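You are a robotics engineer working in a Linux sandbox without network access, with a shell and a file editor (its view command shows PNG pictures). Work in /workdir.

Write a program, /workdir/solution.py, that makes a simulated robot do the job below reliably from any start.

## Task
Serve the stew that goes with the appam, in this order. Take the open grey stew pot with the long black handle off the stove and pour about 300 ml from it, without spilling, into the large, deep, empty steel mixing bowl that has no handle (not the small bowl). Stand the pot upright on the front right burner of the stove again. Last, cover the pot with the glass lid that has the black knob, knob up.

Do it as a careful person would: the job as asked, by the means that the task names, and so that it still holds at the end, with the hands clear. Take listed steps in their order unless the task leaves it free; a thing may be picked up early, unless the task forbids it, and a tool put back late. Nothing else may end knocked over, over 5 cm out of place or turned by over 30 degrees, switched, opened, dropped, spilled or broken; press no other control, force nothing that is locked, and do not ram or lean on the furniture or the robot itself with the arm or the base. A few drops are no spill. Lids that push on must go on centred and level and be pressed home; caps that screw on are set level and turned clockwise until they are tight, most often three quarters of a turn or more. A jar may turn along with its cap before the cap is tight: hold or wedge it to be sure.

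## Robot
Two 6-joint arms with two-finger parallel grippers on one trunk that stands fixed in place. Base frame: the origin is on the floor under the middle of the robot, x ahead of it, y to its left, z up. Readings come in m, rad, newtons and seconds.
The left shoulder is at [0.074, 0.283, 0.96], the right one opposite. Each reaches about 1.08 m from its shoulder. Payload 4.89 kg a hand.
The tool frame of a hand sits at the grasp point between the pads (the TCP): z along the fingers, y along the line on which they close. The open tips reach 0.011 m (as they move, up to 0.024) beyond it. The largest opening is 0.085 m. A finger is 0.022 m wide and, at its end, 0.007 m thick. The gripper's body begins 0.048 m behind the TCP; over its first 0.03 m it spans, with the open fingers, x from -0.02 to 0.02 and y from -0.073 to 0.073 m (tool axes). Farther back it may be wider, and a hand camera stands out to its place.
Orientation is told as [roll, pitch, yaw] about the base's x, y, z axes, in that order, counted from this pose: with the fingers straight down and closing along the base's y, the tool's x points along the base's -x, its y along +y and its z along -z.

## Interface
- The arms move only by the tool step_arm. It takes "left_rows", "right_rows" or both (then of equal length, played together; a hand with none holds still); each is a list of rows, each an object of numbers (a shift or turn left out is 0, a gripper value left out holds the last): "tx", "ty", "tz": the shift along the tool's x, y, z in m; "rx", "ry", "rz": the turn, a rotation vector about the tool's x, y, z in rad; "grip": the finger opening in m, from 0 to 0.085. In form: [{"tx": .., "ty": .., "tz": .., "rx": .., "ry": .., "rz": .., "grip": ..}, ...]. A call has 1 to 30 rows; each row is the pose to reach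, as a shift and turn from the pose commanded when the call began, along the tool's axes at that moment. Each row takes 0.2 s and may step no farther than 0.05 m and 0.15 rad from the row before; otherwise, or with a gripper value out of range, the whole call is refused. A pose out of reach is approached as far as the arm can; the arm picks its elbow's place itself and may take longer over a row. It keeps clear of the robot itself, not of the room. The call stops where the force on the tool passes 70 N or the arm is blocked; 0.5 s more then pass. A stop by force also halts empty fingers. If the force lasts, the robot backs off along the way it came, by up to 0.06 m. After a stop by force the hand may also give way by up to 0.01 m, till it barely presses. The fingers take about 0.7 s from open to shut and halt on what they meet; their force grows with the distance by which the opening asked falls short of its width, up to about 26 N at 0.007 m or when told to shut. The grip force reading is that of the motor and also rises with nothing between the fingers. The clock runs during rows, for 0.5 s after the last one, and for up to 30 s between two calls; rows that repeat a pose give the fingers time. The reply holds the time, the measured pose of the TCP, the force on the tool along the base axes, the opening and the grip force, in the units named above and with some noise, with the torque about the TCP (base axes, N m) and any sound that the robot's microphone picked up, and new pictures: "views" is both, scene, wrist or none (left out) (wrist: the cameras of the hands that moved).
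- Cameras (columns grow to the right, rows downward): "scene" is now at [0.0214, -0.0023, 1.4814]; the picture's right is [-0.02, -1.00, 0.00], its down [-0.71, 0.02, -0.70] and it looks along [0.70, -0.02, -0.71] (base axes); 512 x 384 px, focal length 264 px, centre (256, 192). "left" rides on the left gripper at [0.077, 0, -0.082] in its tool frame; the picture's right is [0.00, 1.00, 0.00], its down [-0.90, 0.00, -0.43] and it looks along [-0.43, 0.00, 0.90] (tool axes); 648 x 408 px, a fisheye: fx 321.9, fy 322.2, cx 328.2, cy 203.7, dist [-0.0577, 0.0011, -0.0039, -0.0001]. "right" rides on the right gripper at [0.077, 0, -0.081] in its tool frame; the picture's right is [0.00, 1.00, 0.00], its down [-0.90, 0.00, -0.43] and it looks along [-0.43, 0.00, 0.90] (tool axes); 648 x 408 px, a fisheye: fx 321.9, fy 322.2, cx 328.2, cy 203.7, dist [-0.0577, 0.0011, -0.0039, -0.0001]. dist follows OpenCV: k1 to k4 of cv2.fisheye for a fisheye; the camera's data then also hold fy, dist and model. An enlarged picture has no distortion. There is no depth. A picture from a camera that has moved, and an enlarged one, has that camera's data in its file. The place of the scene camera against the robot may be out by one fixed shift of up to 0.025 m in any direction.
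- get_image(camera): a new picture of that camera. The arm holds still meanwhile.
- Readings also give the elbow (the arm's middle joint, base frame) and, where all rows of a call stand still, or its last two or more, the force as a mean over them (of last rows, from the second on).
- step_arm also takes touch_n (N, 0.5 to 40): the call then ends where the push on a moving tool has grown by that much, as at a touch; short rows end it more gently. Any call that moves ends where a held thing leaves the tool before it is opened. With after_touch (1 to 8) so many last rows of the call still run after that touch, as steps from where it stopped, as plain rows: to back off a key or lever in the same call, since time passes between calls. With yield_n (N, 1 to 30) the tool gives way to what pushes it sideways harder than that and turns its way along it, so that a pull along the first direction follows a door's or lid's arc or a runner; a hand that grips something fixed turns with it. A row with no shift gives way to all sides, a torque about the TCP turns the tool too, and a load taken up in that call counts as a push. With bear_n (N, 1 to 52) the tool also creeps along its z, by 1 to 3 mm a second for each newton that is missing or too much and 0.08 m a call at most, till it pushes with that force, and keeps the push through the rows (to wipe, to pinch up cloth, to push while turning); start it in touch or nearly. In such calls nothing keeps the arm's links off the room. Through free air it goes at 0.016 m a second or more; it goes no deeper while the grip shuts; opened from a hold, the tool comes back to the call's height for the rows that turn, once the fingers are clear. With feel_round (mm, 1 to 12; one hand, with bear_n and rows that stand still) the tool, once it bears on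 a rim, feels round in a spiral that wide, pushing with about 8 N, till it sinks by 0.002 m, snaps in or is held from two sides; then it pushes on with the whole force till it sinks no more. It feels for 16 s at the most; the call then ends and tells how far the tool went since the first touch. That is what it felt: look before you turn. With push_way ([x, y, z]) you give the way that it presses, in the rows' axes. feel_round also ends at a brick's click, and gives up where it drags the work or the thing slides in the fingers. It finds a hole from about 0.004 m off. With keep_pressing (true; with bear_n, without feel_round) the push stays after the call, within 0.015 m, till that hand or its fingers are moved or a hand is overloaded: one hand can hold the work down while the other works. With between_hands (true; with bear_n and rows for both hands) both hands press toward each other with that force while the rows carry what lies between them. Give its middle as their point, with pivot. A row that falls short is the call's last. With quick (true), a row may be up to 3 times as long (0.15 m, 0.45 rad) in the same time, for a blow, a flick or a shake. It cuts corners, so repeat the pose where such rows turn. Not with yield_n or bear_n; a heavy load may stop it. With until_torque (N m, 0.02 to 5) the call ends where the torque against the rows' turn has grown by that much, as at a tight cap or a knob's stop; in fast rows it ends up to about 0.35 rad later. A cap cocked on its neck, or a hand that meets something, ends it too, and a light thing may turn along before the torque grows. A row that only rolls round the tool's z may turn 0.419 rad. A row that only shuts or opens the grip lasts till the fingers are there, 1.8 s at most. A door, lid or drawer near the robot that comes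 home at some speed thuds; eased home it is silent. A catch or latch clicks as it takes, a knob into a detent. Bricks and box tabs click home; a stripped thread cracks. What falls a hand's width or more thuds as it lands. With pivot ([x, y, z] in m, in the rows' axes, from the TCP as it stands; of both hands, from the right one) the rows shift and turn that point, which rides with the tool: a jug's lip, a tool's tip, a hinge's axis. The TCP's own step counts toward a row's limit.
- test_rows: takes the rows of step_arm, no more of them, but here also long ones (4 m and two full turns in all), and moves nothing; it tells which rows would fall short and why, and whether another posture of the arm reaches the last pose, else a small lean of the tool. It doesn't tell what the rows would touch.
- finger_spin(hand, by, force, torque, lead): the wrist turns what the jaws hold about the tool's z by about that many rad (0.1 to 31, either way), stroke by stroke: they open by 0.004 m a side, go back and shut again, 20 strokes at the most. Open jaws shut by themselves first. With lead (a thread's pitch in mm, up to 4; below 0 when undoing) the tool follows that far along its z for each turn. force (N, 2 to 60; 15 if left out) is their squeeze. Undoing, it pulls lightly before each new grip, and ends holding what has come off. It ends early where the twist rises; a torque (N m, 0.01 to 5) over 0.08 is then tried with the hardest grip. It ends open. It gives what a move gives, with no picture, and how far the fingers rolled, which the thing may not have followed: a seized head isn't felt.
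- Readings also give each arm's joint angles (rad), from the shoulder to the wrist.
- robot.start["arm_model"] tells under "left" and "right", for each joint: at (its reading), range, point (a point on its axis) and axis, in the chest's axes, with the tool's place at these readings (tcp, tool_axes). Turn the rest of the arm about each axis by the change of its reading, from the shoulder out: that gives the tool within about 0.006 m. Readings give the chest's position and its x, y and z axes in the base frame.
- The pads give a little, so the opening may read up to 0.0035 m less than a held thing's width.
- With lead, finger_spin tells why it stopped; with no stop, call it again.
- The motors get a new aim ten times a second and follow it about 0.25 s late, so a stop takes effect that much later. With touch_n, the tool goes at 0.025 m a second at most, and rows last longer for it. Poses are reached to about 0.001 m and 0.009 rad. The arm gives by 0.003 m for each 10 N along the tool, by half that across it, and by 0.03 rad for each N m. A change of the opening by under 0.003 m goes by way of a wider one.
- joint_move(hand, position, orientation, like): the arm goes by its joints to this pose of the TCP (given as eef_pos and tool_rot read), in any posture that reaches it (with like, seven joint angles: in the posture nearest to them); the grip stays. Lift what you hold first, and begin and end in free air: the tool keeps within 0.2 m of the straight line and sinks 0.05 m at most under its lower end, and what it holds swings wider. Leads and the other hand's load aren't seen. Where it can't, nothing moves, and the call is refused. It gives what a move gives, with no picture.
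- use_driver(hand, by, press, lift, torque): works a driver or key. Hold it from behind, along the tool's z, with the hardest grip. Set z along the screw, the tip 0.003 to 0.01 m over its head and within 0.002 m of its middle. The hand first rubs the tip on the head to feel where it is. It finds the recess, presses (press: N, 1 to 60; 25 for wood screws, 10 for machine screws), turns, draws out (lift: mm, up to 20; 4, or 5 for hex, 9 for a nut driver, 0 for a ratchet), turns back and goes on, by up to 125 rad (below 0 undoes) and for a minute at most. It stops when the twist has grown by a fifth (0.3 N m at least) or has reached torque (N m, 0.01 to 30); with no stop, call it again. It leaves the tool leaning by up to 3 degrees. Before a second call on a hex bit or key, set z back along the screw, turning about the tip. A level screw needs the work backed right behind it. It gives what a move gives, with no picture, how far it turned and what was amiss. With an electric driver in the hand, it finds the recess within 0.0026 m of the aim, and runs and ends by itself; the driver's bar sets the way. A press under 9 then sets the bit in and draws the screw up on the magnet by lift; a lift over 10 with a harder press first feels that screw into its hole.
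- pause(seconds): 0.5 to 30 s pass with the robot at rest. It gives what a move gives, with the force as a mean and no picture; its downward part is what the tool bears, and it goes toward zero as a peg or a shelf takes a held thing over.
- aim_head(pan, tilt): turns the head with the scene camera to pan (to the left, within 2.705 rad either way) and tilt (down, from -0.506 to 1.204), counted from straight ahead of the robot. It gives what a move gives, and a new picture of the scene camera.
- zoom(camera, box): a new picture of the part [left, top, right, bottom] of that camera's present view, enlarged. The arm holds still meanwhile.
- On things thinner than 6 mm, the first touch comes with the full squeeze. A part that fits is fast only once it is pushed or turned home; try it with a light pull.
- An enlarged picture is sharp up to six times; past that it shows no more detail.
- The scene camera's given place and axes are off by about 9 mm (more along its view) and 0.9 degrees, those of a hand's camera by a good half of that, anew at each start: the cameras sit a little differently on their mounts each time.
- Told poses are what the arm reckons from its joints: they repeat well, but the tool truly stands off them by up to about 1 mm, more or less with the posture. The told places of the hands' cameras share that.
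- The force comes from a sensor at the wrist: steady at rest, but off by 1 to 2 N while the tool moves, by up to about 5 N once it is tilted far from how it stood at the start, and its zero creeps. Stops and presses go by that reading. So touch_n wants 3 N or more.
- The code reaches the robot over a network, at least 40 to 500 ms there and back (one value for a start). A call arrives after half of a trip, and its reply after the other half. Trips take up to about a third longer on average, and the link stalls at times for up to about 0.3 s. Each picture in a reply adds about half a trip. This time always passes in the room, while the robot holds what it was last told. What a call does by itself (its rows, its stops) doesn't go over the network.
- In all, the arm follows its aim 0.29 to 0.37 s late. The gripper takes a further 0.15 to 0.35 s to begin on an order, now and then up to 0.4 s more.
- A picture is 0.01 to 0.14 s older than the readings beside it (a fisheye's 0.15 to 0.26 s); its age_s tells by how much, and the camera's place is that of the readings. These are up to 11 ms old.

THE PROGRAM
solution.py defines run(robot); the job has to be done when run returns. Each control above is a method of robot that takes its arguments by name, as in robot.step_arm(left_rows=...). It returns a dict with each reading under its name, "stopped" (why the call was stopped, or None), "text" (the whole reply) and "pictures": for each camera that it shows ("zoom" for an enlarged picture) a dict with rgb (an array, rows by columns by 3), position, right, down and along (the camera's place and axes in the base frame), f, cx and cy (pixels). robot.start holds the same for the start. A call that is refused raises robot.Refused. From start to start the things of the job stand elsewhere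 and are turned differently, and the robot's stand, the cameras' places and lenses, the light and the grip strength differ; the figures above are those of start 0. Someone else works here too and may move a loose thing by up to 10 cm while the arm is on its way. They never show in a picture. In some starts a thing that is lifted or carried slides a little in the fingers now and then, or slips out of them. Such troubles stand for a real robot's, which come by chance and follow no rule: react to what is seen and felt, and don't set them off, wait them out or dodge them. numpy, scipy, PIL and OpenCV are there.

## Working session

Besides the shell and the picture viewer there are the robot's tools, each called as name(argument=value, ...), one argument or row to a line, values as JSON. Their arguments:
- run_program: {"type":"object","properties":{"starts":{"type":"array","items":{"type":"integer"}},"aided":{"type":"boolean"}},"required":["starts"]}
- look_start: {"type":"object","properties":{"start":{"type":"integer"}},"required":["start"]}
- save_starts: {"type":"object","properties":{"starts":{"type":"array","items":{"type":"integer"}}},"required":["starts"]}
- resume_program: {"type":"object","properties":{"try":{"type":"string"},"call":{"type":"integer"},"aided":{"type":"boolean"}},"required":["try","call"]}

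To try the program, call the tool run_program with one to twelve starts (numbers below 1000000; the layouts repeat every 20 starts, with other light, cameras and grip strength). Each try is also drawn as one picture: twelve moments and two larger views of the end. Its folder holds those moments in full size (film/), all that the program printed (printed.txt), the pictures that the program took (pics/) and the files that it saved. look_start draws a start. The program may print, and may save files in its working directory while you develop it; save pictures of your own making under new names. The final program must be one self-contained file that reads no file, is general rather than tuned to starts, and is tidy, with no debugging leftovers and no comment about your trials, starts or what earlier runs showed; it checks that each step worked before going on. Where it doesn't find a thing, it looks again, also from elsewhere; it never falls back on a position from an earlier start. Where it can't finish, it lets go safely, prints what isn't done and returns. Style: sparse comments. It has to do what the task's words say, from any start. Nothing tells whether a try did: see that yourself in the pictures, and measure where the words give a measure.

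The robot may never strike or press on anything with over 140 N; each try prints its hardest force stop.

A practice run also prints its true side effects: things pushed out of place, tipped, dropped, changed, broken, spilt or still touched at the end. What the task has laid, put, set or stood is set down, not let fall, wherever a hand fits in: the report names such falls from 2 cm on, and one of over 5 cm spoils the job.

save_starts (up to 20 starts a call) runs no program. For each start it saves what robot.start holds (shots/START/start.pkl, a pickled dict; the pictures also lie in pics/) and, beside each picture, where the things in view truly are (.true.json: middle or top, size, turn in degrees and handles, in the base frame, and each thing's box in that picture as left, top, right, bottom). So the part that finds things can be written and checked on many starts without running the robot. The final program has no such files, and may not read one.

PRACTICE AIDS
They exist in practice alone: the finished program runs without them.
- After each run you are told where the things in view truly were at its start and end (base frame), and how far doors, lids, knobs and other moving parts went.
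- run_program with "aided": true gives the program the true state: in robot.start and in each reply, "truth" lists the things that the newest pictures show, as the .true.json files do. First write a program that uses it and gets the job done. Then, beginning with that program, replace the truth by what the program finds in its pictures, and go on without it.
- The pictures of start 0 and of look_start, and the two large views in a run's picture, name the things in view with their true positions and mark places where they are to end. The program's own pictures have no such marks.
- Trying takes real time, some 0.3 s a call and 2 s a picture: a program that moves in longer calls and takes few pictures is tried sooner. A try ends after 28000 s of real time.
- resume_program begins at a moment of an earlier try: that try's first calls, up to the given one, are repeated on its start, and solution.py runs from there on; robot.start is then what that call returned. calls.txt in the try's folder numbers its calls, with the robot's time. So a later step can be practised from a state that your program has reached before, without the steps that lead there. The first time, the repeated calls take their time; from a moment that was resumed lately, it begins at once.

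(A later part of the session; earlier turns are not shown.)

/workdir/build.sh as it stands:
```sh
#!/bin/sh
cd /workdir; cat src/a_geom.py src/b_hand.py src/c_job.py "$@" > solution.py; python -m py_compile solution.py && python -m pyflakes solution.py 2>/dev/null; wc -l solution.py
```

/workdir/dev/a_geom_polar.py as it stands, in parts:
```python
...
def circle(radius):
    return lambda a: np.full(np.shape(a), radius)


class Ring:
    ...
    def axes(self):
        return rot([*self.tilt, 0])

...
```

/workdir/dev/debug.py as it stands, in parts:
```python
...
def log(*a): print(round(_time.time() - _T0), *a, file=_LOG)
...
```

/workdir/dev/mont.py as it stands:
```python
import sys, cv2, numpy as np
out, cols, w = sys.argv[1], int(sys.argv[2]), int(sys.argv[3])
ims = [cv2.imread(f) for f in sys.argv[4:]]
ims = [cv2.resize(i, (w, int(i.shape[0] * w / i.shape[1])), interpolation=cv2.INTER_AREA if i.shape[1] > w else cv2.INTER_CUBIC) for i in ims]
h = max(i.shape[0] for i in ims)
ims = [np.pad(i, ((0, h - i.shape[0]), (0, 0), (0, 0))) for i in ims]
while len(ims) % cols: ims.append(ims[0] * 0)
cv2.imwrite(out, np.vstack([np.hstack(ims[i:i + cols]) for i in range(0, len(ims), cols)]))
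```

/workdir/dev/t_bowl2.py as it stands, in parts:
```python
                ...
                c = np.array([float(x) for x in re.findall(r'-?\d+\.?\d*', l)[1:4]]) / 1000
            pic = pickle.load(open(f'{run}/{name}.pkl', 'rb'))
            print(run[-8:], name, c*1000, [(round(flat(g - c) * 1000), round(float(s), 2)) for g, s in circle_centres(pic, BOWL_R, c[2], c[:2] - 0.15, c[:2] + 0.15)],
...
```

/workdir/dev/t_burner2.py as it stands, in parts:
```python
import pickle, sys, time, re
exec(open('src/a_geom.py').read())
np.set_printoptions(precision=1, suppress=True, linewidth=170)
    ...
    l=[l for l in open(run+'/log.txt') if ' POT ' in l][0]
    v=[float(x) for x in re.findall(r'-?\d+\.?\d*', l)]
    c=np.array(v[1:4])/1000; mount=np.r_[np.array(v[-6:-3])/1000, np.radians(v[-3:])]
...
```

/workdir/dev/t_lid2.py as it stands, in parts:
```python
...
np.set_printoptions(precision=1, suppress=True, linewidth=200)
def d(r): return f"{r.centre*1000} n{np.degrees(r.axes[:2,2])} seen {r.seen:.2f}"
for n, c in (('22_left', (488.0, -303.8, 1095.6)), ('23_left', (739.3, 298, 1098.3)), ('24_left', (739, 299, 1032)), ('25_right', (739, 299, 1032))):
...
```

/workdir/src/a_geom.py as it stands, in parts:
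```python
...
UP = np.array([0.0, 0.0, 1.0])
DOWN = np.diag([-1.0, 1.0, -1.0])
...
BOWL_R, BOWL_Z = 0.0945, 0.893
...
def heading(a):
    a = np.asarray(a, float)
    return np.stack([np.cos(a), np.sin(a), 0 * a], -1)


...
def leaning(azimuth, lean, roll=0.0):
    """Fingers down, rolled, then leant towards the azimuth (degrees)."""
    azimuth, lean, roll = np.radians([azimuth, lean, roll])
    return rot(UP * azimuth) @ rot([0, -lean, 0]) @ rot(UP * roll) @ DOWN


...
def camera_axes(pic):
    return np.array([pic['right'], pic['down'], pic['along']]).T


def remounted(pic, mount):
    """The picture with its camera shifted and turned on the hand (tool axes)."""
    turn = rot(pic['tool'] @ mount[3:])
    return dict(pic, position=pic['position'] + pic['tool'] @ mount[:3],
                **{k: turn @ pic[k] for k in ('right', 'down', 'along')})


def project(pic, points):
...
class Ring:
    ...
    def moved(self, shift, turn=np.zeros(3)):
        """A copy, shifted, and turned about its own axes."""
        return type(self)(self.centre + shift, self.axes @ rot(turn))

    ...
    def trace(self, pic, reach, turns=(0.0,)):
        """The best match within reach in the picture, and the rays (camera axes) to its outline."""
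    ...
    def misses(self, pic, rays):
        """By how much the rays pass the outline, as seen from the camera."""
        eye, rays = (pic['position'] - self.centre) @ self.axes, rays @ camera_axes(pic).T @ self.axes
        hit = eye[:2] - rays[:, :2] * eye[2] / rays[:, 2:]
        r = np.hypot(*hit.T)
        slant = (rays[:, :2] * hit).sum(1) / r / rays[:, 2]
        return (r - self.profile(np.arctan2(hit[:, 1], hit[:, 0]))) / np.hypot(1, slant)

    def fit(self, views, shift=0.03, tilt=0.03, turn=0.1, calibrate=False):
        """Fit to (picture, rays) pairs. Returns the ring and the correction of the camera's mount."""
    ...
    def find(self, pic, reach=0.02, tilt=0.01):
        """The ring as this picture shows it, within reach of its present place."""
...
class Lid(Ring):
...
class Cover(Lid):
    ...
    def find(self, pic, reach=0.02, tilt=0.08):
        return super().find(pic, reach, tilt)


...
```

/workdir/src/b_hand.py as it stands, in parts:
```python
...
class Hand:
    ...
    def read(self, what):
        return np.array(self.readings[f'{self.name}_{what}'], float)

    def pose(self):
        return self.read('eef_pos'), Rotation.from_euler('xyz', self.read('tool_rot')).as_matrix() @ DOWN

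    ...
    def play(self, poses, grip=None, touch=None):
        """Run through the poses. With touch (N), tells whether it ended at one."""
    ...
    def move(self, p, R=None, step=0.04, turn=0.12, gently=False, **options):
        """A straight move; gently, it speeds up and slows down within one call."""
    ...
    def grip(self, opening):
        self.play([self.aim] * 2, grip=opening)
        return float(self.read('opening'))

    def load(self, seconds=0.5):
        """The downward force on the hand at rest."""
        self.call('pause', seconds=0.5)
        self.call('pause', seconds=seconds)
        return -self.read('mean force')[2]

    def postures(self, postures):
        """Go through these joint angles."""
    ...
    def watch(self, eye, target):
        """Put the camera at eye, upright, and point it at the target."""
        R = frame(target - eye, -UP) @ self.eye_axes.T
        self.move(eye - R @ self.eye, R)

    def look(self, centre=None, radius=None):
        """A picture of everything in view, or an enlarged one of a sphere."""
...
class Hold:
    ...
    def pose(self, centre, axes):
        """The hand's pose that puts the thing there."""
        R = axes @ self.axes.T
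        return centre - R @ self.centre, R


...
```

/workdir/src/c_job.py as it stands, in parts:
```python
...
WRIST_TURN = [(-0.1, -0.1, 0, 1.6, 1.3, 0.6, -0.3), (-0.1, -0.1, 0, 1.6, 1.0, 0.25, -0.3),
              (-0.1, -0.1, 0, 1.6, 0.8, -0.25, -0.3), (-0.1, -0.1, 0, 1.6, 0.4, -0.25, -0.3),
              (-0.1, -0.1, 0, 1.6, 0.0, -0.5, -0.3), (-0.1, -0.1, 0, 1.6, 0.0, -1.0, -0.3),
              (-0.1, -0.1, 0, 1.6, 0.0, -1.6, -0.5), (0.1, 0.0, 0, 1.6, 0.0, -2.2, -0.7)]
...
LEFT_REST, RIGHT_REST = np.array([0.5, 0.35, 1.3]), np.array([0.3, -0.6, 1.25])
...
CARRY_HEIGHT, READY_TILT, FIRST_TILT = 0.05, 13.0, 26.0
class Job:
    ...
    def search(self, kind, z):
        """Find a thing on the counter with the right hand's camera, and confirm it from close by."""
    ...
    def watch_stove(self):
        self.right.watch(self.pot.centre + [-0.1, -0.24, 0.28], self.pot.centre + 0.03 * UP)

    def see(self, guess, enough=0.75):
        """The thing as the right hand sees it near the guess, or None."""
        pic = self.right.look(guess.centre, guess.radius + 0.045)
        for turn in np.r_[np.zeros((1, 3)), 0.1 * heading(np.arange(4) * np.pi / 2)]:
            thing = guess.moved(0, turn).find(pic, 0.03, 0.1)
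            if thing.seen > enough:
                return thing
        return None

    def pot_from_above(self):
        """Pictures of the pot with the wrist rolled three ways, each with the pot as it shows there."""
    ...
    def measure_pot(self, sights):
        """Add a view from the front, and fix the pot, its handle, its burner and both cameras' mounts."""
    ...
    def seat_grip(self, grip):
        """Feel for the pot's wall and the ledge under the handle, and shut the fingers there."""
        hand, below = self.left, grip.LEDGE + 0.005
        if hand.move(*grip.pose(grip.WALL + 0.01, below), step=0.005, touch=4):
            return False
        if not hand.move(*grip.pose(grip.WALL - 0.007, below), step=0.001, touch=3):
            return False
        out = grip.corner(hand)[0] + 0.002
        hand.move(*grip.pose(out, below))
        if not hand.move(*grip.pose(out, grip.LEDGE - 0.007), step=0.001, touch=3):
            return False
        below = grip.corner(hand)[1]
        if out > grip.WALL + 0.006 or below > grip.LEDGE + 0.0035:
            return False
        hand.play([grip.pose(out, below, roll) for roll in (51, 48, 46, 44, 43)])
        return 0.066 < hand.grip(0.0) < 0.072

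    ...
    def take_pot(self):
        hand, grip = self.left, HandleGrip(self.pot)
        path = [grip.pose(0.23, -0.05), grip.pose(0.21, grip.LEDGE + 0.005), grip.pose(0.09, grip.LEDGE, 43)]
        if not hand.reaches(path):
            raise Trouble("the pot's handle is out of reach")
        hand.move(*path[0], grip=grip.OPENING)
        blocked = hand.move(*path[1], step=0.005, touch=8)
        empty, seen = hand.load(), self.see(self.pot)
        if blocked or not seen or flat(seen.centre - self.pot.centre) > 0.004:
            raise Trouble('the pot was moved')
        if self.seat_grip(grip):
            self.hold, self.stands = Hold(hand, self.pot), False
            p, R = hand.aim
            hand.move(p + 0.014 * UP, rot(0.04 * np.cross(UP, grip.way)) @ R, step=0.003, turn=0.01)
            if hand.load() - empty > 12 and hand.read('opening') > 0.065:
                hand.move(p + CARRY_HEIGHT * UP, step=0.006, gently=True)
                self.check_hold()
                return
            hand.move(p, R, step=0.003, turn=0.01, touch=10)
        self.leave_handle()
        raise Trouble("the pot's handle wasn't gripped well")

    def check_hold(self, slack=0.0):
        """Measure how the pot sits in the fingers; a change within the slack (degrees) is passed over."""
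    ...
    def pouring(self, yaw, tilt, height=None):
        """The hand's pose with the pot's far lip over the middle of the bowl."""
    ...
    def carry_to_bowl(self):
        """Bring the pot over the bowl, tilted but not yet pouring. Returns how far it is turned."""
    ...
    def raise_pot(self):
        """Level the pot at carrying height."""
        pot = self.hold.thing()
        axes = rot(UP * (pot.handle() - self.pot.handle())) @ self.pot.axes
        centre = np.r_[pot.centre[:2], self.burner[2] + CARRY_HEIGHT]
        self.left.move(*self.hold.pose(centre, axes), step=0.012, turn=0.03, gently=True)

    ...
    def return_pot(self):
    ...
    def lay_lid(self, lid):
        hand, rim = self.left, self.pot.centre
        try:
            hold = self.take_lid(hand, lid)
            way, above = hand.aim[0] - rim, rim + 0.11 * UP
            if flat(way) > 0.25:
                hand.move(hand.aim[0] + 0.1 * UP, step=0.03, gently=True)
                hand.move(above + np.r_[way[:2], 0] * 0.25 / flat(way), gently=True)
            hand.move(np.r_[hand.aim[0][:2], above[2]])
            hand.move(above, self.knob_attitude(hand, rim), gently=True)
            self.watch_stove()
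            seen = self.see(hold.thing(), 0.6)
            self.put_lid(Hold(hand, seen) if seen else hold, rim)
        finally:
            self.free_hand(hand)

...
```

```bash
cd /workdir; cat > dev/lg.sh <<'E'
#!/bin/sh
# usage: lg.sh run pattern
sed 's/ sag.*//' runs/$1/log.txt | grep -v '^[0-9]*     find' | grep -E "$2" | sed 's/^[0-9]* *//; s/play //; s/None //g; s/False //' | tr -s ' ' | cut -c1-200
E
chmod +x dev/lg.sh; dev/lg.sh 022_start21 'POT|calib|corner|seat_grip|load|left t.* (3|4|10|8) (True|False)|left t.*ff [1-9]| (3|4|8|10) (True|False) left|see'; for s in 20 24 28; do echo == $s; dev/lg.sh 022_start$s 'POT|corner|load|HOLD|DONE (pour|lid_on)|see Lid'; done
```

```text
again Bowl [ 612.2 -114. 890.1] n[-0.6 -0.1] yaw -0.0 seen 0.99
DONE search Bowl [ 612.2 -114. 890.1] n[-0.6 -0.1] yaw -0.0 seen 0.99 0
again Pot [ 830.1 291.3 1025.7] n[-0.4 1.6] yaw 20.6 seen 0.94
again Pot [ 830.6 293.7 1026.3] n[-0. 1.6] yaw 20.8 seen 0.97
again Pot [ 828.9 294.4 1025.1] n[0. 1.8] yaw 20.6 seen 0.96
calib Pot [ 828.4 292.6 1029.9] n[0. 1.6] yaw 20.2 seen 0.95
calib Pot [ 828.4 292.6 1029.8] n[-0.1 1.7] yaw 20.3 seen 1.00
POT Pot [ 828.4 292.6 1029.9] n[0. 1.6] yaw 140.3 seen 0.00 burner [ 842.4 298.6 1029.9] mount [ 0.8 0.5 -4.8] [0.1 0.1 0.4] RMOUNT [ 5.5 1.7 -5.9] [-0. 0.4 0.6]
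19 8 left t57.8 p[ 628.6 434.7 1012.2] F[ 3.5 2.8 -0.8] M[ 0.1 -0.1 0.1] open 76.4 ff 0
load 0.85 59.9 [3.98, 2.49, -0.85] [0.09, -0.17, 0.15]
see Pot [ 828.4 292.6 1029.9] n[0. 1.6] yaw 140.3 seen 0.00 => Pot [ 828.3 292.7 1029.6] n[-0.2 1.8] yaw 140.4 seen 1.00
22 4 left t65.4 p[ 718.5 375.3 1012. ] F[ 3.4 2.6 -1.5] M[ 0.1 -0.2 0.1] open 76.4 ff 0
18 3 True left t68.8 p[ 726.6 369.5 1012.2] F[ 3.4 2.6 -1.1] M[ 0.1 -0.2 0.2] open 76.4 ff 0
corner [93.1 42. ]
13 3 True left t72.2 p[ 725.8 370.5 1017.4] F[ 4.5 2.1 -2.4] M[ 0.1 -0.2 0.2] open 76.4 ff 0
corner [94.3 36.9]
5 left t73.9 p[ 722.3 374.2 1011.2] F[ 3.8 2.8 -1.5] M[0.4 0.1 0.2] open 77.2 ff 3
2 0.0 left t76.2 p[ 722.4 374.2 1007.7] F[ 3.7 2.8 -10. ] M[ 1.4 1.3 -0. ] open 65.7 ff 33
DONE seat_grip 0
2 0.076 left t77.5 p[ 722.8 374.6 1011.4] F[ 3.2 3.2 -4.1] M[0.3 0.1 0.2] open 76.4 ff 2
corner [95.3 36.5]
again Pot [ 824.9 290.9 1029.4] n[-0. 1.4] yaw 18.0 seen 0.99
again Pot [ 825.3 291.3 1029.6] n[0. 1.5] yaw 18.2 seen 0.99
again Pot [ 825. 292.1 1030.2] n[-0.1 1.7] yaw 18.3 seen 0.96
calib Pot [ 824.8 291.5 1030. ] n[-0.1 1.4] yaw 18.1 seen 0.97
calib Pot [ 824.8 291.5 1030. ] n[-0.1 1.5] yaw 18.2 seen 1.00
POT Pot [ 824.8 291.5 1030. ] n[-0.1 1.4] yaw 138.2 seen 0.00 burner [ 842.4 298.6 1029.9] mount [ 1.6 0.1 -5.1] [0. 0.1 0.4] RMOUNT [ 5.3 1.8 -6.5] [-0. 0.5 0.8]
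19 8 left t149.7 p[ 632.1 440.8 1012.6] F[ 3.5 2.6 -1.4] M[ 0.1 -0.2 0.1] open 76.0 ff 0
load 1.2 151.8 [3.55, 2.21, -1.2] [0.09, -0.19, 0.11]
see Pot [ 824.8 291.5 1030. ] n[-0.1 1.4] yaw 138.2 seen 0.00 => Pot [ 824.8 291.4 1030.1] n[-0.1 1.5] yaw 138.2 seen 1.00
22 4 left t157.3 p[ 719.2 378.4 1012.7] F[ 3.3 2.7 -1.6] M[ 0.1 -0.2 0. ] open 76.0 ff 0
17 3 True left t160.4 p[ 727. 372.7 1012.2] F[ 3.5 3.3 -0.5] M[ 0.1 -0.1 0.1] open 76.0 ff 0
corner [92.5 42.1]
13 3 True left t163.2 p[ 725.1 372.7 1017.2] F[ 3.3 2.2 -1.8] M[ 0.1 -0.2 0.1] open 76.0 ff 0
corner [94.1 37.1]
5 left t164.9 p[ 721.9 376.5 1010.3] F[ 3.3 2.9 -2.8] M[0.5 0.2 0.2] open 76.8 ff 3
2 0.0 left t166.8 p[ 722.5 376.7 1007.6] F[ 2.8 1.5 -9.4] M[1.4 1.3 0. ] open 64.7 ff 36
DONE seat_grip 0
2 0.076 left t168.3 p[ 722.5 377.5 1011.5] F[ 2.1 4.5 -8.6] M[ 0.4 -0.1 0.2] open 76.8 ff 2
corner [95.2 36.5]
again Pot [ 821.4 290.5 1030. ] n[-0.3 1.3] yaw 15.7 seen 0.98
again Pot [ 820.6 289.5 1029.8] n[0.1 1.5] yaw 15.8 seen 0.96
again Pot [ 821.3 289.8 1030.4] n[-0.1 1.7] yaw 15.7 seen 0.99
calib Pot [ 821.4 289.8 1029.8] n[-0.1 1.3] yaw 15.5 seen 0.96
calib Pot [ 821.4 289.8 1029.8] n[-0.1 1.3] yaw 15.5 seen 1.00
POT Pot [ 821.4 289.8 1029.8] n[-0.1 1.3] yaw 135.5 seen 0.00 burner [ 842.4 298.6 1029.9] mount [ 1.1 0.4 -4.8] [0. 0.1 0.6] RMOUNT [ 4.3 2.3 -7.2] [-0.1 0.6 0.9]
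19 8 left t240.3 p[ 634.8 448. 1012.2] F[ 3.7 3. -1.3] M[ 0.1 -0.2 0. ] open 76.4 ff 0
load 1.27 242.6 [4.04, 3.27, -1.27] [0.11, -0.21, -0.01]
see Pot [ 821.4 289.8 1029.8] n[-0.1 1.3] yaw 135.5 seen 0.00 => Pot [ 821.4 289.7 1030. ] n[-0.1 1.4] yaw 135.6 seen 1.00
22 4 left t248.0 p[ 719.1 380.8 1012.3] F[ 3.6 3.1 -0.3] M[ 0. -0.1 -0. ] open 76.4 ff 0
18 3 True left t251.4 p[ 726.4 375. 1012.8] F[ 3.9 2.7 -0.4] M[ 0.1 -0.1 0.1] open 76.4 ff 0
corner [93.1 41.3]
13 3 True left t254.7 p[ 725.7 376.1 1017.4] F[ 3.7 2.5 -1.7] M[ 0.1 -0.1 0.1] open 76.4 ff 1
corner [94.4 36.7]
5 left t256.4 p[ 722.1 380.3 1010.4] F[ 2.5 3. -3.8] M[0.6 0.2 0.2] open 77.2 ff 4
2 0.0 left t258.3 p[ 721.8 380. 1007.6] F[ 3.6 2. -8.6] M[1.5 1.1 0. ] open 65.7 ff 35
DONE seat_grip 0
corner [96.2 35.9]
again Pot [ 819. 290.6 1030.5] n[0.4 1.4] yaw 13.3 seen 0.98
again Pot [ 818.9 290.7 1029.9] n[0.9 1.5] yaw 13.3 seen 0.98
again Pot [ 818.7 290.5 1029.9] n[0.8 1.8] yaw 13.3 seen 0.96
calib Pot [ 818.9 290.8 1030.2] n[0.8 1.8] yaw 13.7 seen 0.97
calib Pot [ 818.9 290.8 1030.2] n[0.8 1.8] yaw 13.7 seen 1.00
POT Pot [ 818.9 290.8 1030.2] n[0.8 1.8] yaw 133.7 seen 0.00 burner [ 842.4 298.6 1029.9] mount [ 1.2 0.5 -5. ] [0.2 0. 0.1] RMOUNT [ 5.4 2.4 -6.1] [-0. 0.4 0.8]
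19 8 left t332.0 p[ 637.5 454.3 1012.5] F[ 4. 3. -0.8] M[ 0.1 -0.2 0. ] open 76.4 ff 0
load 0.91 334.1 [4.3, 2.77, -0.91] [0.08, -0.18, 0.08]
see Pot [ 818.9 290.8 1030.2] n[0.8 1.8] yaw 133.7 seen 0.00 => Pot [ 818.8 290.9 1030.1] n[0.8 1.7] yaw 133.6 seen 1.00
22 4 left t339.6 p[ 719.5 384.9 1012.5] F[ 4.3 2.9 -0.9] M[ 0.1 -0.1 0. ] open 76.4 ff 0
17 3 True left t342.6 p[ 726.3 378.6 1012.3] F[ 3.2 3.6 -0.8] M[ 0.1 -0.2 0. ] open 76.0 ff 0
corner [93.1 42.2]
13 3 True left t345.7 p[ 725.8 380.9 1017.9] F[ 3.6 2.5 -3. ] M[ 0.1 -0.2 0. ] open 76.4 ff 1
corner [95. 36.6]
5 left t347.4 p[ 722.3 383.9 1010.9] F[ 3.5 3.3 -3.4] M[0.5 0.1 0.1] open 77.2 ff 3
2 0.0 left t349.8 p[ 722.8 383.4 1008.3] F[ 4. 1.8 -11. ] M[ 1.6 1.2 -0.1] open 66.0 ff 35
DONE seat_grip 0
2 0.076 left t351.0 p[ 722.9 384.4 1012.8] F[ 2.3 5.8 -4.2] M[0.4 0.2 0. ] open 76.8 ff 1
corner [95.8 35.7]
== 20
POT Pot [ 777.6 343.5 1030.8] n[0.1 1.6] yaw 140.4 seen 0.00 burner [ 791.6 349.5 1030.8] mount [ 1.7 -1.2 -4.8] [-0. -0.1 -0.4] RMOUNT [ 1. 2.7 -4.3] [-0.3 0.3 0.1]
load -1.5 68.5 [1.29, -1.79, 1.5] [-0.1, 0.27, 0.34]
corner [90.3 43. ]
corner [92.8 37.5]
load 21.79 90.8 [1.34, -2.65, -21.79] [1.68, 2.26, 0.48]
HOLD [103.5 73.7 35.1] [-28.9 101.1 -94.3] Pot [ 773.9 343.2 1091.6] n[-3.3 4.6] yaw 137.7 seen 0.00
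HOLD [103.9 72.9 34.9] [-28.9 101.1 -94.5] Pot [ 503.6 118.4 1081.9] n[0.6 1.4] yaw 109.8 seen 0.00
load 20.38 113.3 [0.64, -2.19, -20.38] [2.41, 1.42, 0.41]
HOLD [103.9 72.9 34.9] [-28.9 101.1 -94.5] Pot [ 505.3 116.2 1016. ] n[ 6.4 -10. ] yaw 109.7 seen 0.00
load 19.43 126.5 [0.76, -1.84, -19.43] [2.28, 1.29, 0.34]
HOLD [103.9 72.9 34.9] [-28.9 101.1 -94.5] Pot [ 505.2 116.6 1016.1] n[ 6.5 -10.1] yaw 109.6 seen 0.00
load 17.62 139.8 [0.54, -2.13, -17.62] [2.07, 1.27, 0.38]
HOLD [103.9 72.9 34.9] [-28.9 101.1 -94.5] Pot [ 505.6 116.7 1016.7] n[ 6.3 -9.9] yaw 109.7 seen 0.00
load 16.64 152.9 [0.68, -1.52, -16.64] [2.03, 1.3, 0.3]
DONE pour 370
HOLD [102.9 74.3 34.9] [-29.1 100.9 -94.4] Pot [ 791.4 348.7 1080. ] n[0.2 1.5] yaw 140.2 seen 0.00
HOLD [103. 74. 34.9] [-28.9 101. -94.4] Pot [ 791.7 349.3 1043.4] n[0.1 2. ] yaw 140.2 seen 0.00
corner [91.6 40.5]
DONE lid_on_pot 370
load -0.99 236.1 [0.0, 0.45, 0.99] [0.08, 0.06, 0.0]
load 2.97 247.0 [0.36, 0.36, -2.97] [0.08, 0.08, 0.0]
see Lid [ 792.2 349.1 1097.5] n[-0.1 -0. ] yaw 53.6 seen 0.00 => None
DONE lid_on_pot Cover [ 793.1 349. 1030.8] n[3.1 3.9] yaw -0.1 seen 0.90 370
== 24
POT Pot [ 827.7 243.9 1029.7] n[0.1 1.7] yaw 140.4 seen 0.00 burner [ 839.7 249.9 1029.7] mount [-3.5 3.2 3.2] [ 0.3 0.3 -0.3] RMOUNT [ 4.6 1.3 -6.6] [-0.1 -0. -0.1]
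load 1.24 68.9 [3.35, -1.28, -1.24] [0.13, -0.16, 0.44]
corner [89.7 42.6]
corner [91.1 36.4]
load 23.83 91.9 [3.5, -1.84, -23.83] [1.8, 1.95, 0.51]
HOLD [104.6 69.6 36.1] [-27.4 102.3 -96.1] Pot [ 824.7 246.6 1094.9] n[-4.2 6.4] yaw 137.8 seen 0.00
HOLD [105.1 69.7 36.7] [-27.1 102.2 -96.4] Pot [ 574.7 4.3 1080.4] n[1.3 1.5] yaw 109.9 seen 0.00
load 22.71 115.5 [2.99, -1.8, -22.71] [2.35, 1.05, 0.31]
HOLD [105.1 69.7 36.7] [-27.1 102.2 -96.4] Pot [ 575.4 2.7 1013.2] n[ 6.8 -9.9] yaw 109.7 seen 0.00
load 21.43 129.0 [3.03, -1.67, -21.43] [2.2, 0.95, 0.3]
HOLD [105.1 69.7 36.7] [-27.1 102.2 -96.4] Pot [ 574.8 2.5 1011.5] n[ 6.9 -10.4] yaw 109.7 seen 0.00
load 19.45 142.4 [2.99, -1.76, -19.45] [2.01, 0.93, 0.34]
DONE pour 323
HOLD [104.7 69.3 36.4] [-27.4 102.5 -96. ] Pot [ 838.9 250.6 1079.2] n[0.1 1.3] yaw 140.4 seen 0.00
HOLD [104.3 69.2 36. ] [-27.3 102.3 -96.2] Pot [ 838.9 249.8 1041.5] n[0.5 1.7] yaw 140.4 seen 0.00
corner [92.3 42.9]
DONE lid_on_pot 323
load -0.46 226.8 [0.27, 0.05, 0.46] [0.01, 0.05, -0.03]
load 3.22 237.6 [0.19, -0.04, -3.22] [0.04, 0.03, -0.02]
see Lid [ 839.8 247.8 1098.5] n[0.2 0.8] yaw 39.7 seen 0.00 => None
DONE lid_on_pot Cover [ 841.3 250.4 1030.9] n[2.1 4.4] yaw -0.1 seen 0.92 323
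== 28
POT Pot [ 827.4 293.6 1031. ] n[0. 1.6] yaw 140.4 seen 0.00 burner [ 839.4 297.6 1031. ] mount [ 1.8 1.3 10.4] [ 0.2 -0.1 -0.1] RMOUNT [-1.6 -2.7 2.4] [0.3 0.1 0.3]
load -2.72 74.2 [-0.48, 0.47, 2.72] [-0.23, 0.25, -0.12]
corner [91.5 42.8]
corner [93.2 36.9]
load 19.75 99.3 [-0.46, 0.15, -19.75] [1.43, 2.36, -0.09]
HOLD [102.9 72.9 35.3] [-28.7 101.4 -94.7] Pot [ 822.9 295.7 1093.5] n[-3.5 5.2] yaw 137.8 seen 0.00
HOLD [102.3 76. 25.3] [-35.6 101.4 -97.8] Pot [ 566. 35.6 1081.6] n[0.3 0.8] yaw 103.6 seen 0.00
load 20.6 124.8 [0.15, -0.52, -20.6] [2.23, 1.3, 0.06]
HOLD [102.3 76. 25.3] [-35.6 101.4 -97.8] Pot [ 577.2 36.4 1024.9] n[ 6.3 -9.7] yaw 109.5 seen 0.00
load 18.98 139.2 [0.11, -0.36, -18.98] [2.06, 1.26, 0.05]
HOLD [102.3 76. 25.3] [-35.6 101.4 -97.8] Pot [ 576.9 36.5 1024.2] n[ 6.2 -10. ] yaw 109.6 seen 0.00
load 17.3 153.6 [-0.2, -0.66, -17.3] [1.89, 1.19, 0.06]
DONE pour 327
HOLD [102.3 72.3 30.5] [-32. 101.8 -96.3] Pot [ 840.8 303. 1084.5] n[-0.5 2.8] yaw 143.1 seen 0.00
HOLD [102.4 72.2 30.2] [-32. 101.7 -96.5] Pot [ 838.9 296.6 1043.9] n[-0.3 2.1] yaw 140.3 seen 0.00
corner [89.9 38.8]
DONE lid_on_pot 327
load 0.14 243.6 [0.1, -0.46, -0.14] [0.1, 0.02, -0.01]
load 4.27 255.7 [-0.06, -0.79, -4.27] [0.11, 0.01, 0.0]
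see Lid [ 838.2 294. 1102.3] n[0.4 0.6] yaw 42.6 seen 0.00 => None
DONE lid_on_pot Cover [ 840.6 297.6 1032.9] n[1.6 4.3] yaw -0.1 seen 0.86 327
```

```bash
cd /workdir && python dev/t_level2.py runs/022_start2[048] | grep right; for s in 20 24 28; do dev/lg.sh 022_start$s 'left t.*open (6|7)[0-9]' | sed -n '/^30 /p'; done; grep -A8 'look.*right' runs/022_start24/log.txt | grep -E 'find Lid' | tail -6 | cut -c1-200; ls runs/022_start24/*.pkl | tail -4
```

```text
runs/022_start20/p08_right.pkl depth 33.7 r 88.8 n 130 res 0.39
runs/022_start20/p09_right.pkl depth 32.1 r 88.0 n 136 res 0.44
runs/022_start20/p22_right.pkl depth 42.4 r 89.5 n 134 res 0.20
runs/022_start20/p28_right.pkl depth 43.9 r 91.0 n 129 res 0.31
runs/022_start24/p09_right.pkl depth 31.1 r 87.0 n 131 res 0.25
runs/022_start24/p20_right.pkl depth 42.5 r 90.2 n 133 res 0.20
runs/022_start24/p27_right.pkl depth 41.6 r 89.8 n 132 res 0.19
runs/022_start28/p08_right.pkl depth 24.2 r 78.9 n 160 res 0.80
runs/022_start28/p09_right.pkl depth 46.7 r 94.5 n 124 res 2.61
runs/022_start28/p20_right.pkl depth 38.9 r 86.4 n 141 res 0.20
runs/022_start28/p26_right.pkl depth 45.0 r 93.0 n 122 res 0.33
30 left t122.5 p[ 452.4 237. 1024.1] F[ 0.9 -2.1 -19.1] M[2.3 1.3 0.4] open 70.5 ff 20
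30 left t135.7 p[ 452.5 237. 1024.1] F[ 0.9 -2.1 -17.6] M[2.1 1.2 0.4] open 70.5 ff 20
30 left t148.9 p[ 452.2 236.8 1023.9] F[ 0.6 -1.5 -17. ] M[2. 1.3 0.3] open 70.5 ff 21
30 left t124.9 p[ 519.9 121.4 1022.4] F[ 2.8 -2. -21.5] M[2.2 0.9 0.3] open 66.7 ff 32
30 left t138.3 p[ 520.3 121.2 1022.3] F[ 2.8 -1.8 -19.6] M[2. 0.9 0.3] open 66.7 ff 31
30 left t134.9 p[ 520.9 153.3 1033.9] F[ 0.2 -0.1 -19.1] M[2.1 1.2 0. ] open 70.7 ff 26
30 left t149.2 p[ 520.7 153. 1034.2] F[ 0. -0.6 -17.4] M[1.9 1.2 0.1] open 70.7 ff 26
622     find Lid [ 642.5 -325.1  800.4] n[0. 0.] yaw 0.0 seen 0.00 -> Lid [ 638.5 -324.2  805.9] n[-0.4 -0.5] yaw -0.0 seen 0.97
669     find Lid [ 839.8  247.8 1098.5] n[0.2 0.8] yaw 39.7 seen 0.00 -> Lid [ 840.4  249.7 1098.1] n[-0.8 -0.3] yaw 39.7 seen 0.51
669     find Lid [ 839.8  247.8 1098.5] n[ 3.8 -3.6] yaw 39.7 seen 0.00 -> Lid [ 842.3  244.7 1100.6] n[ 3.  -3.2] yaw 39.6 seen 0.33
669     find Lid [ 839.8  247.8 1098.5] n[4.6 4.5] yaw 39.6 seen 0.00 -> Lid [ 839.   256.1 1077. ] n[6.1 5.3] yaw 39.6 seen 0.37
669     find Lid [ 839.8  247.8 1098.5] n[-3.5  5.2] yaw 39.7 seen 0.00 -> Lid [ 850.3  258.1 1076.6] n[-5.   5.5] yaw 39.8 seen 0.37
670     find Lid [ 839.8  247.8 1098.5] n[-4.2 -2.8] yaw 39.7 seen 0.00 -> Lid [ 842.2  250.9 1103.7] n[-4.  -4.5] yaw 39.7 seen 0.38
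runs/022_start24/p25_left.pkl
runs/022_start24/p26_left.pkl
runs/022_start24/p27_right.pkl
runs/022_start24/p28_left.pkl
```

```bash
cd /workdir && cat > dev/t_lid3.py <<'E'
import pickle, sys, re, glob
exec(open('src/a_geom.py').read())
np.set_printoptions(precision=1, suppress=True, linewidth=200)
def d(r): return f"{r.centre*1000} n{np.degrees(r.axes[:2,2])} seen {r.seen:.2f}"
k = 0
for run in sys.argv[1:]:
    L = open(run + '/log.txt').read().split('\n')
    for l in L:
        if 'look p' in l: name = l.split()[-1]
        if ' see Lid' in l:
            v = [float(x) for x in re.findall(r'-?\d+\.?\d*', l)]
            pic = pickle.load(open(f'{run}/{name}.pkl', 'rb'))
            g = Lid(np.array(v[1:4]) / 1000)
            r = g.find(pic, 0.03, 0.1)
            print(run, name, d(g), '->', d(r))
            im = pic['rgb'][:, :, ::-1].copy()
            r2, rays = r.trace(pic, 0.002)
            m = r.misses(pic, rays)
            for u, e in zip(project(pic, pic['position'] + rays @ camera_axes(pic).T), m): cv2.circle(im, tuple(int(x) for x in u), 1, (0, 255, 0) if abs(e) < 0.0008 else (0, 0, 255), -1)
            cv2.imwrite(f'/tmp/d/l3_{k}.png', im); k += 1
E
rm -f /tmp/d/l3_*; python dev/t_lid3.py runs/022_start2[048]; python dev/mont.py /tmp/d/m.png 3 620 /tmp/d/l3_*
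```

```text
runs/022_start20 p28_right [ 792.2  349.1 1097.5] n[0. 0.] seen 0.00 -> [ 792.9  350.4 1096.2] n[-0.1 -0.9] seen 0.56
runs/022_start24 p27_right [ 839.8  247.8 1098.5] n[0. 0.] seen 0.00 -> [ 840.5  249.7 1098.2] n[-0.7 -0.2] seen 0.50
runs/022_start28 p26_right [ 838.2  294.  1102.3] n[0. 0.] seen 0.00 -> [ 838.9  296.6 1095.3] n[-0.4 -0.8] seen 0.54
```

View /tmp/d/m.png

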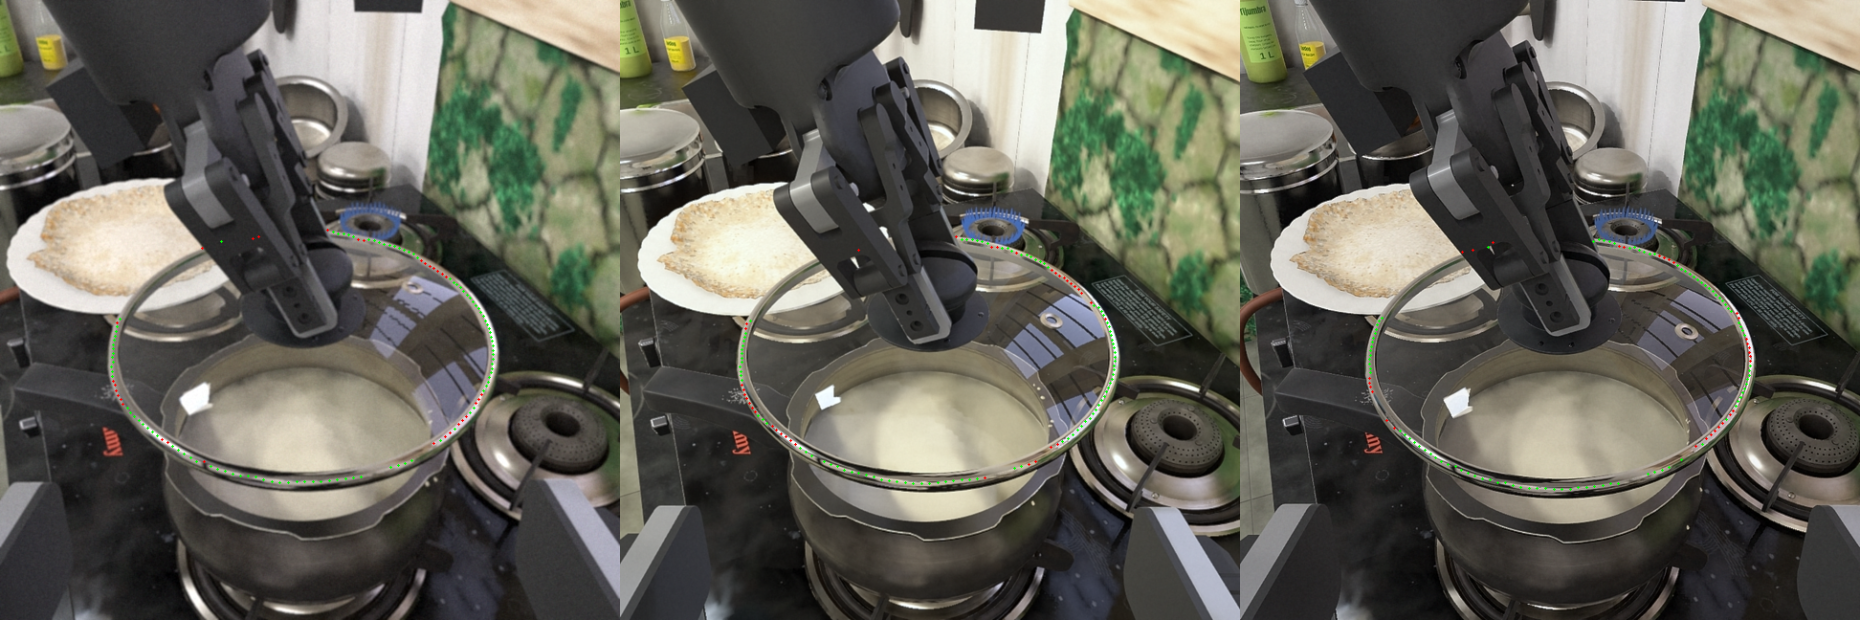

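```bash
cd /workdir && python - <<'E'
c = open('src/c_job.py').read()
c = c.replace("return 0.066 < hand.grip(0.0) < 0.072", "return 0.061 < hand.grip(0.0) < 0.073")
c = c.replace("hand.read('opening') > 0.065:", "hand.read('opening') > 0.06:")
c = c.replace('''        for turn in np.r_[np.zeros((1, 3)), 0.1 * heading(np.arange(4) * np.pi / 2)]:
            thing = guess.moved(0, turn).find(pic, 0.03, 0.1)
            if thing.seen > enough:
                return thing
        return None
''', '''        fits = []
        for turn in np.r_[np.zeros((1, 3)), 0.1 * heading(np.arange(4) * np.pi / 2)]:
            fits.append(guess.moved(0, turn).find(pic, 0.03, 0.1))
            if fits[-1].seen > 0.75:
                break
        return max((fit for fit in fits if fit.seen > enough), key=lambda fit: fit.seen, default=None)
''')
c = c.replace("self.see(hold.thing(), 0.6)", "self.see(hold.thing(), 0.45)")
open('src/c_job.py', 'w').write(c)
E
cat > dev/e20.py <<'E'


def weigh(j, tag):
    h = j.left
    f = h.load(1.5); r = h.readings
    extra = {k: v for k, v in r.items() if k.startswith('left_') and 'mean' in k}
    p, R = h.pose(); t = j.hold.thing()
    log('W', tag, r['clock'], round(float(f), 2), r['left_moment'], extra, (p * 1000).round(1).tolist(), (t.centre * 1000).round(1).tolist(), t.axes[:, 2].round(3).tolist())
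def level_cycles(j, tag):
    p, R = j.hold.pose(j.burner + 0.04 * UP, j.pot.axes)
    j.left.move(p, R, step=0.01, turn=0.03, gently=True)
    for k in range(4):
        j.left.play([(p + (-1) ** k * d * UP, R) for d in (0.004, 0.01, 0.01, 0.004, 0)])
        weigh(j, tag)
def shallow(j, tag):
    h, c = j.left, j.pot.centre
    for k, (dx, dz, lean) in enumerate(((-0.25, 0.015, 90), (-0.22, 0.06, 86), (-0.18, 0.085, 82))):
        h.move(c + [dx, 0, 0.1], leaning(5, lean, 180)); h.move(c + [dx, 0, dz])
        _pickle.dump(h.look(c, 0.11), open(f'{tag}{k}.pkl', 'wb'))
def bowl_views(j, tag):
    c = j.bowl.centre
    for k, eye in enumerate(([0, -0.02, 0.3], [0, -0.14, 0.26], [-0.14, -0.03, 0.26])):
        j.right.watch(c + eye, c - 0.02 * UP) if k else j.right.move(c + [0.03, 0, 0.2], DOWN)
        _pickle.dump(j.right.look(c - 0.02 * UP, 0.125), open(f'{tag}{k}.pkl', 'wb'))
    j.right.move(c + [0, -0.1, 0.3], DOWN); j.right.move(RIGHT_REST, DOWN)
def run(robot):
    j = Job(robot); hand = j.left
    j.bowl = j.search(Bowl, BOWL_Z)
    j.right.move(RIGHT_REST, DOWN)
    sights = j.pot_from_above()
    hand.move(LEFT_REST, DOWN); hand.postures(WRIST_TURN)
    j.measure_pot(sights)
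    shallow(j, 'pre')
    j.take_pot()
    level_cycles(j, 'level0')
    yaw = j.carry_to_bowl()
    weigh(j, 'arrive'); print(hand.readings['text'])
    j.check_hold(slack=1.5)
    ramp = (1 - np.cos(np.linspace(0, np.pi, 12)[1:])) / 2
    def go(tilt, shares): hand.play([j.pouring(yaw, READY_TILT + s * (tilt - READY_TILT)) for s in shares])
    for k in range(2): go(16, (0.3, 0.7, 1, 1, 0.7, 0.3, 0)); weigh(j, 'dry')
    for tilt in (26, 31):
        go(tilt, (*ramp, *[1] * 8, *ramp[-2::-1], 0)); weigh(j, tilt); weigh(j, 'same')
    for k in range(2): go(16, (0.3, 0.7, 1, 1, 0.7, 0.3, 0)); weigh(j, 'dry')
    j.raise_pot()
    hand.move(*j.hold.pose(j.burner + 0.05 * UP, j.pot.axes), step=0.025, turn=0.04, gently=True)
    j.watch_stove(); j.check_hold()
    level_cycles(j, 'level1')
    j.return_pot()
    shallow(j, 'post')
    j.right.move(RIGHT_REST, DOWN)
    bowl_views(j, 'bowl')
E
./build.sh dev/debug.py dev/e20.py
```

```text
975 solution.py
```

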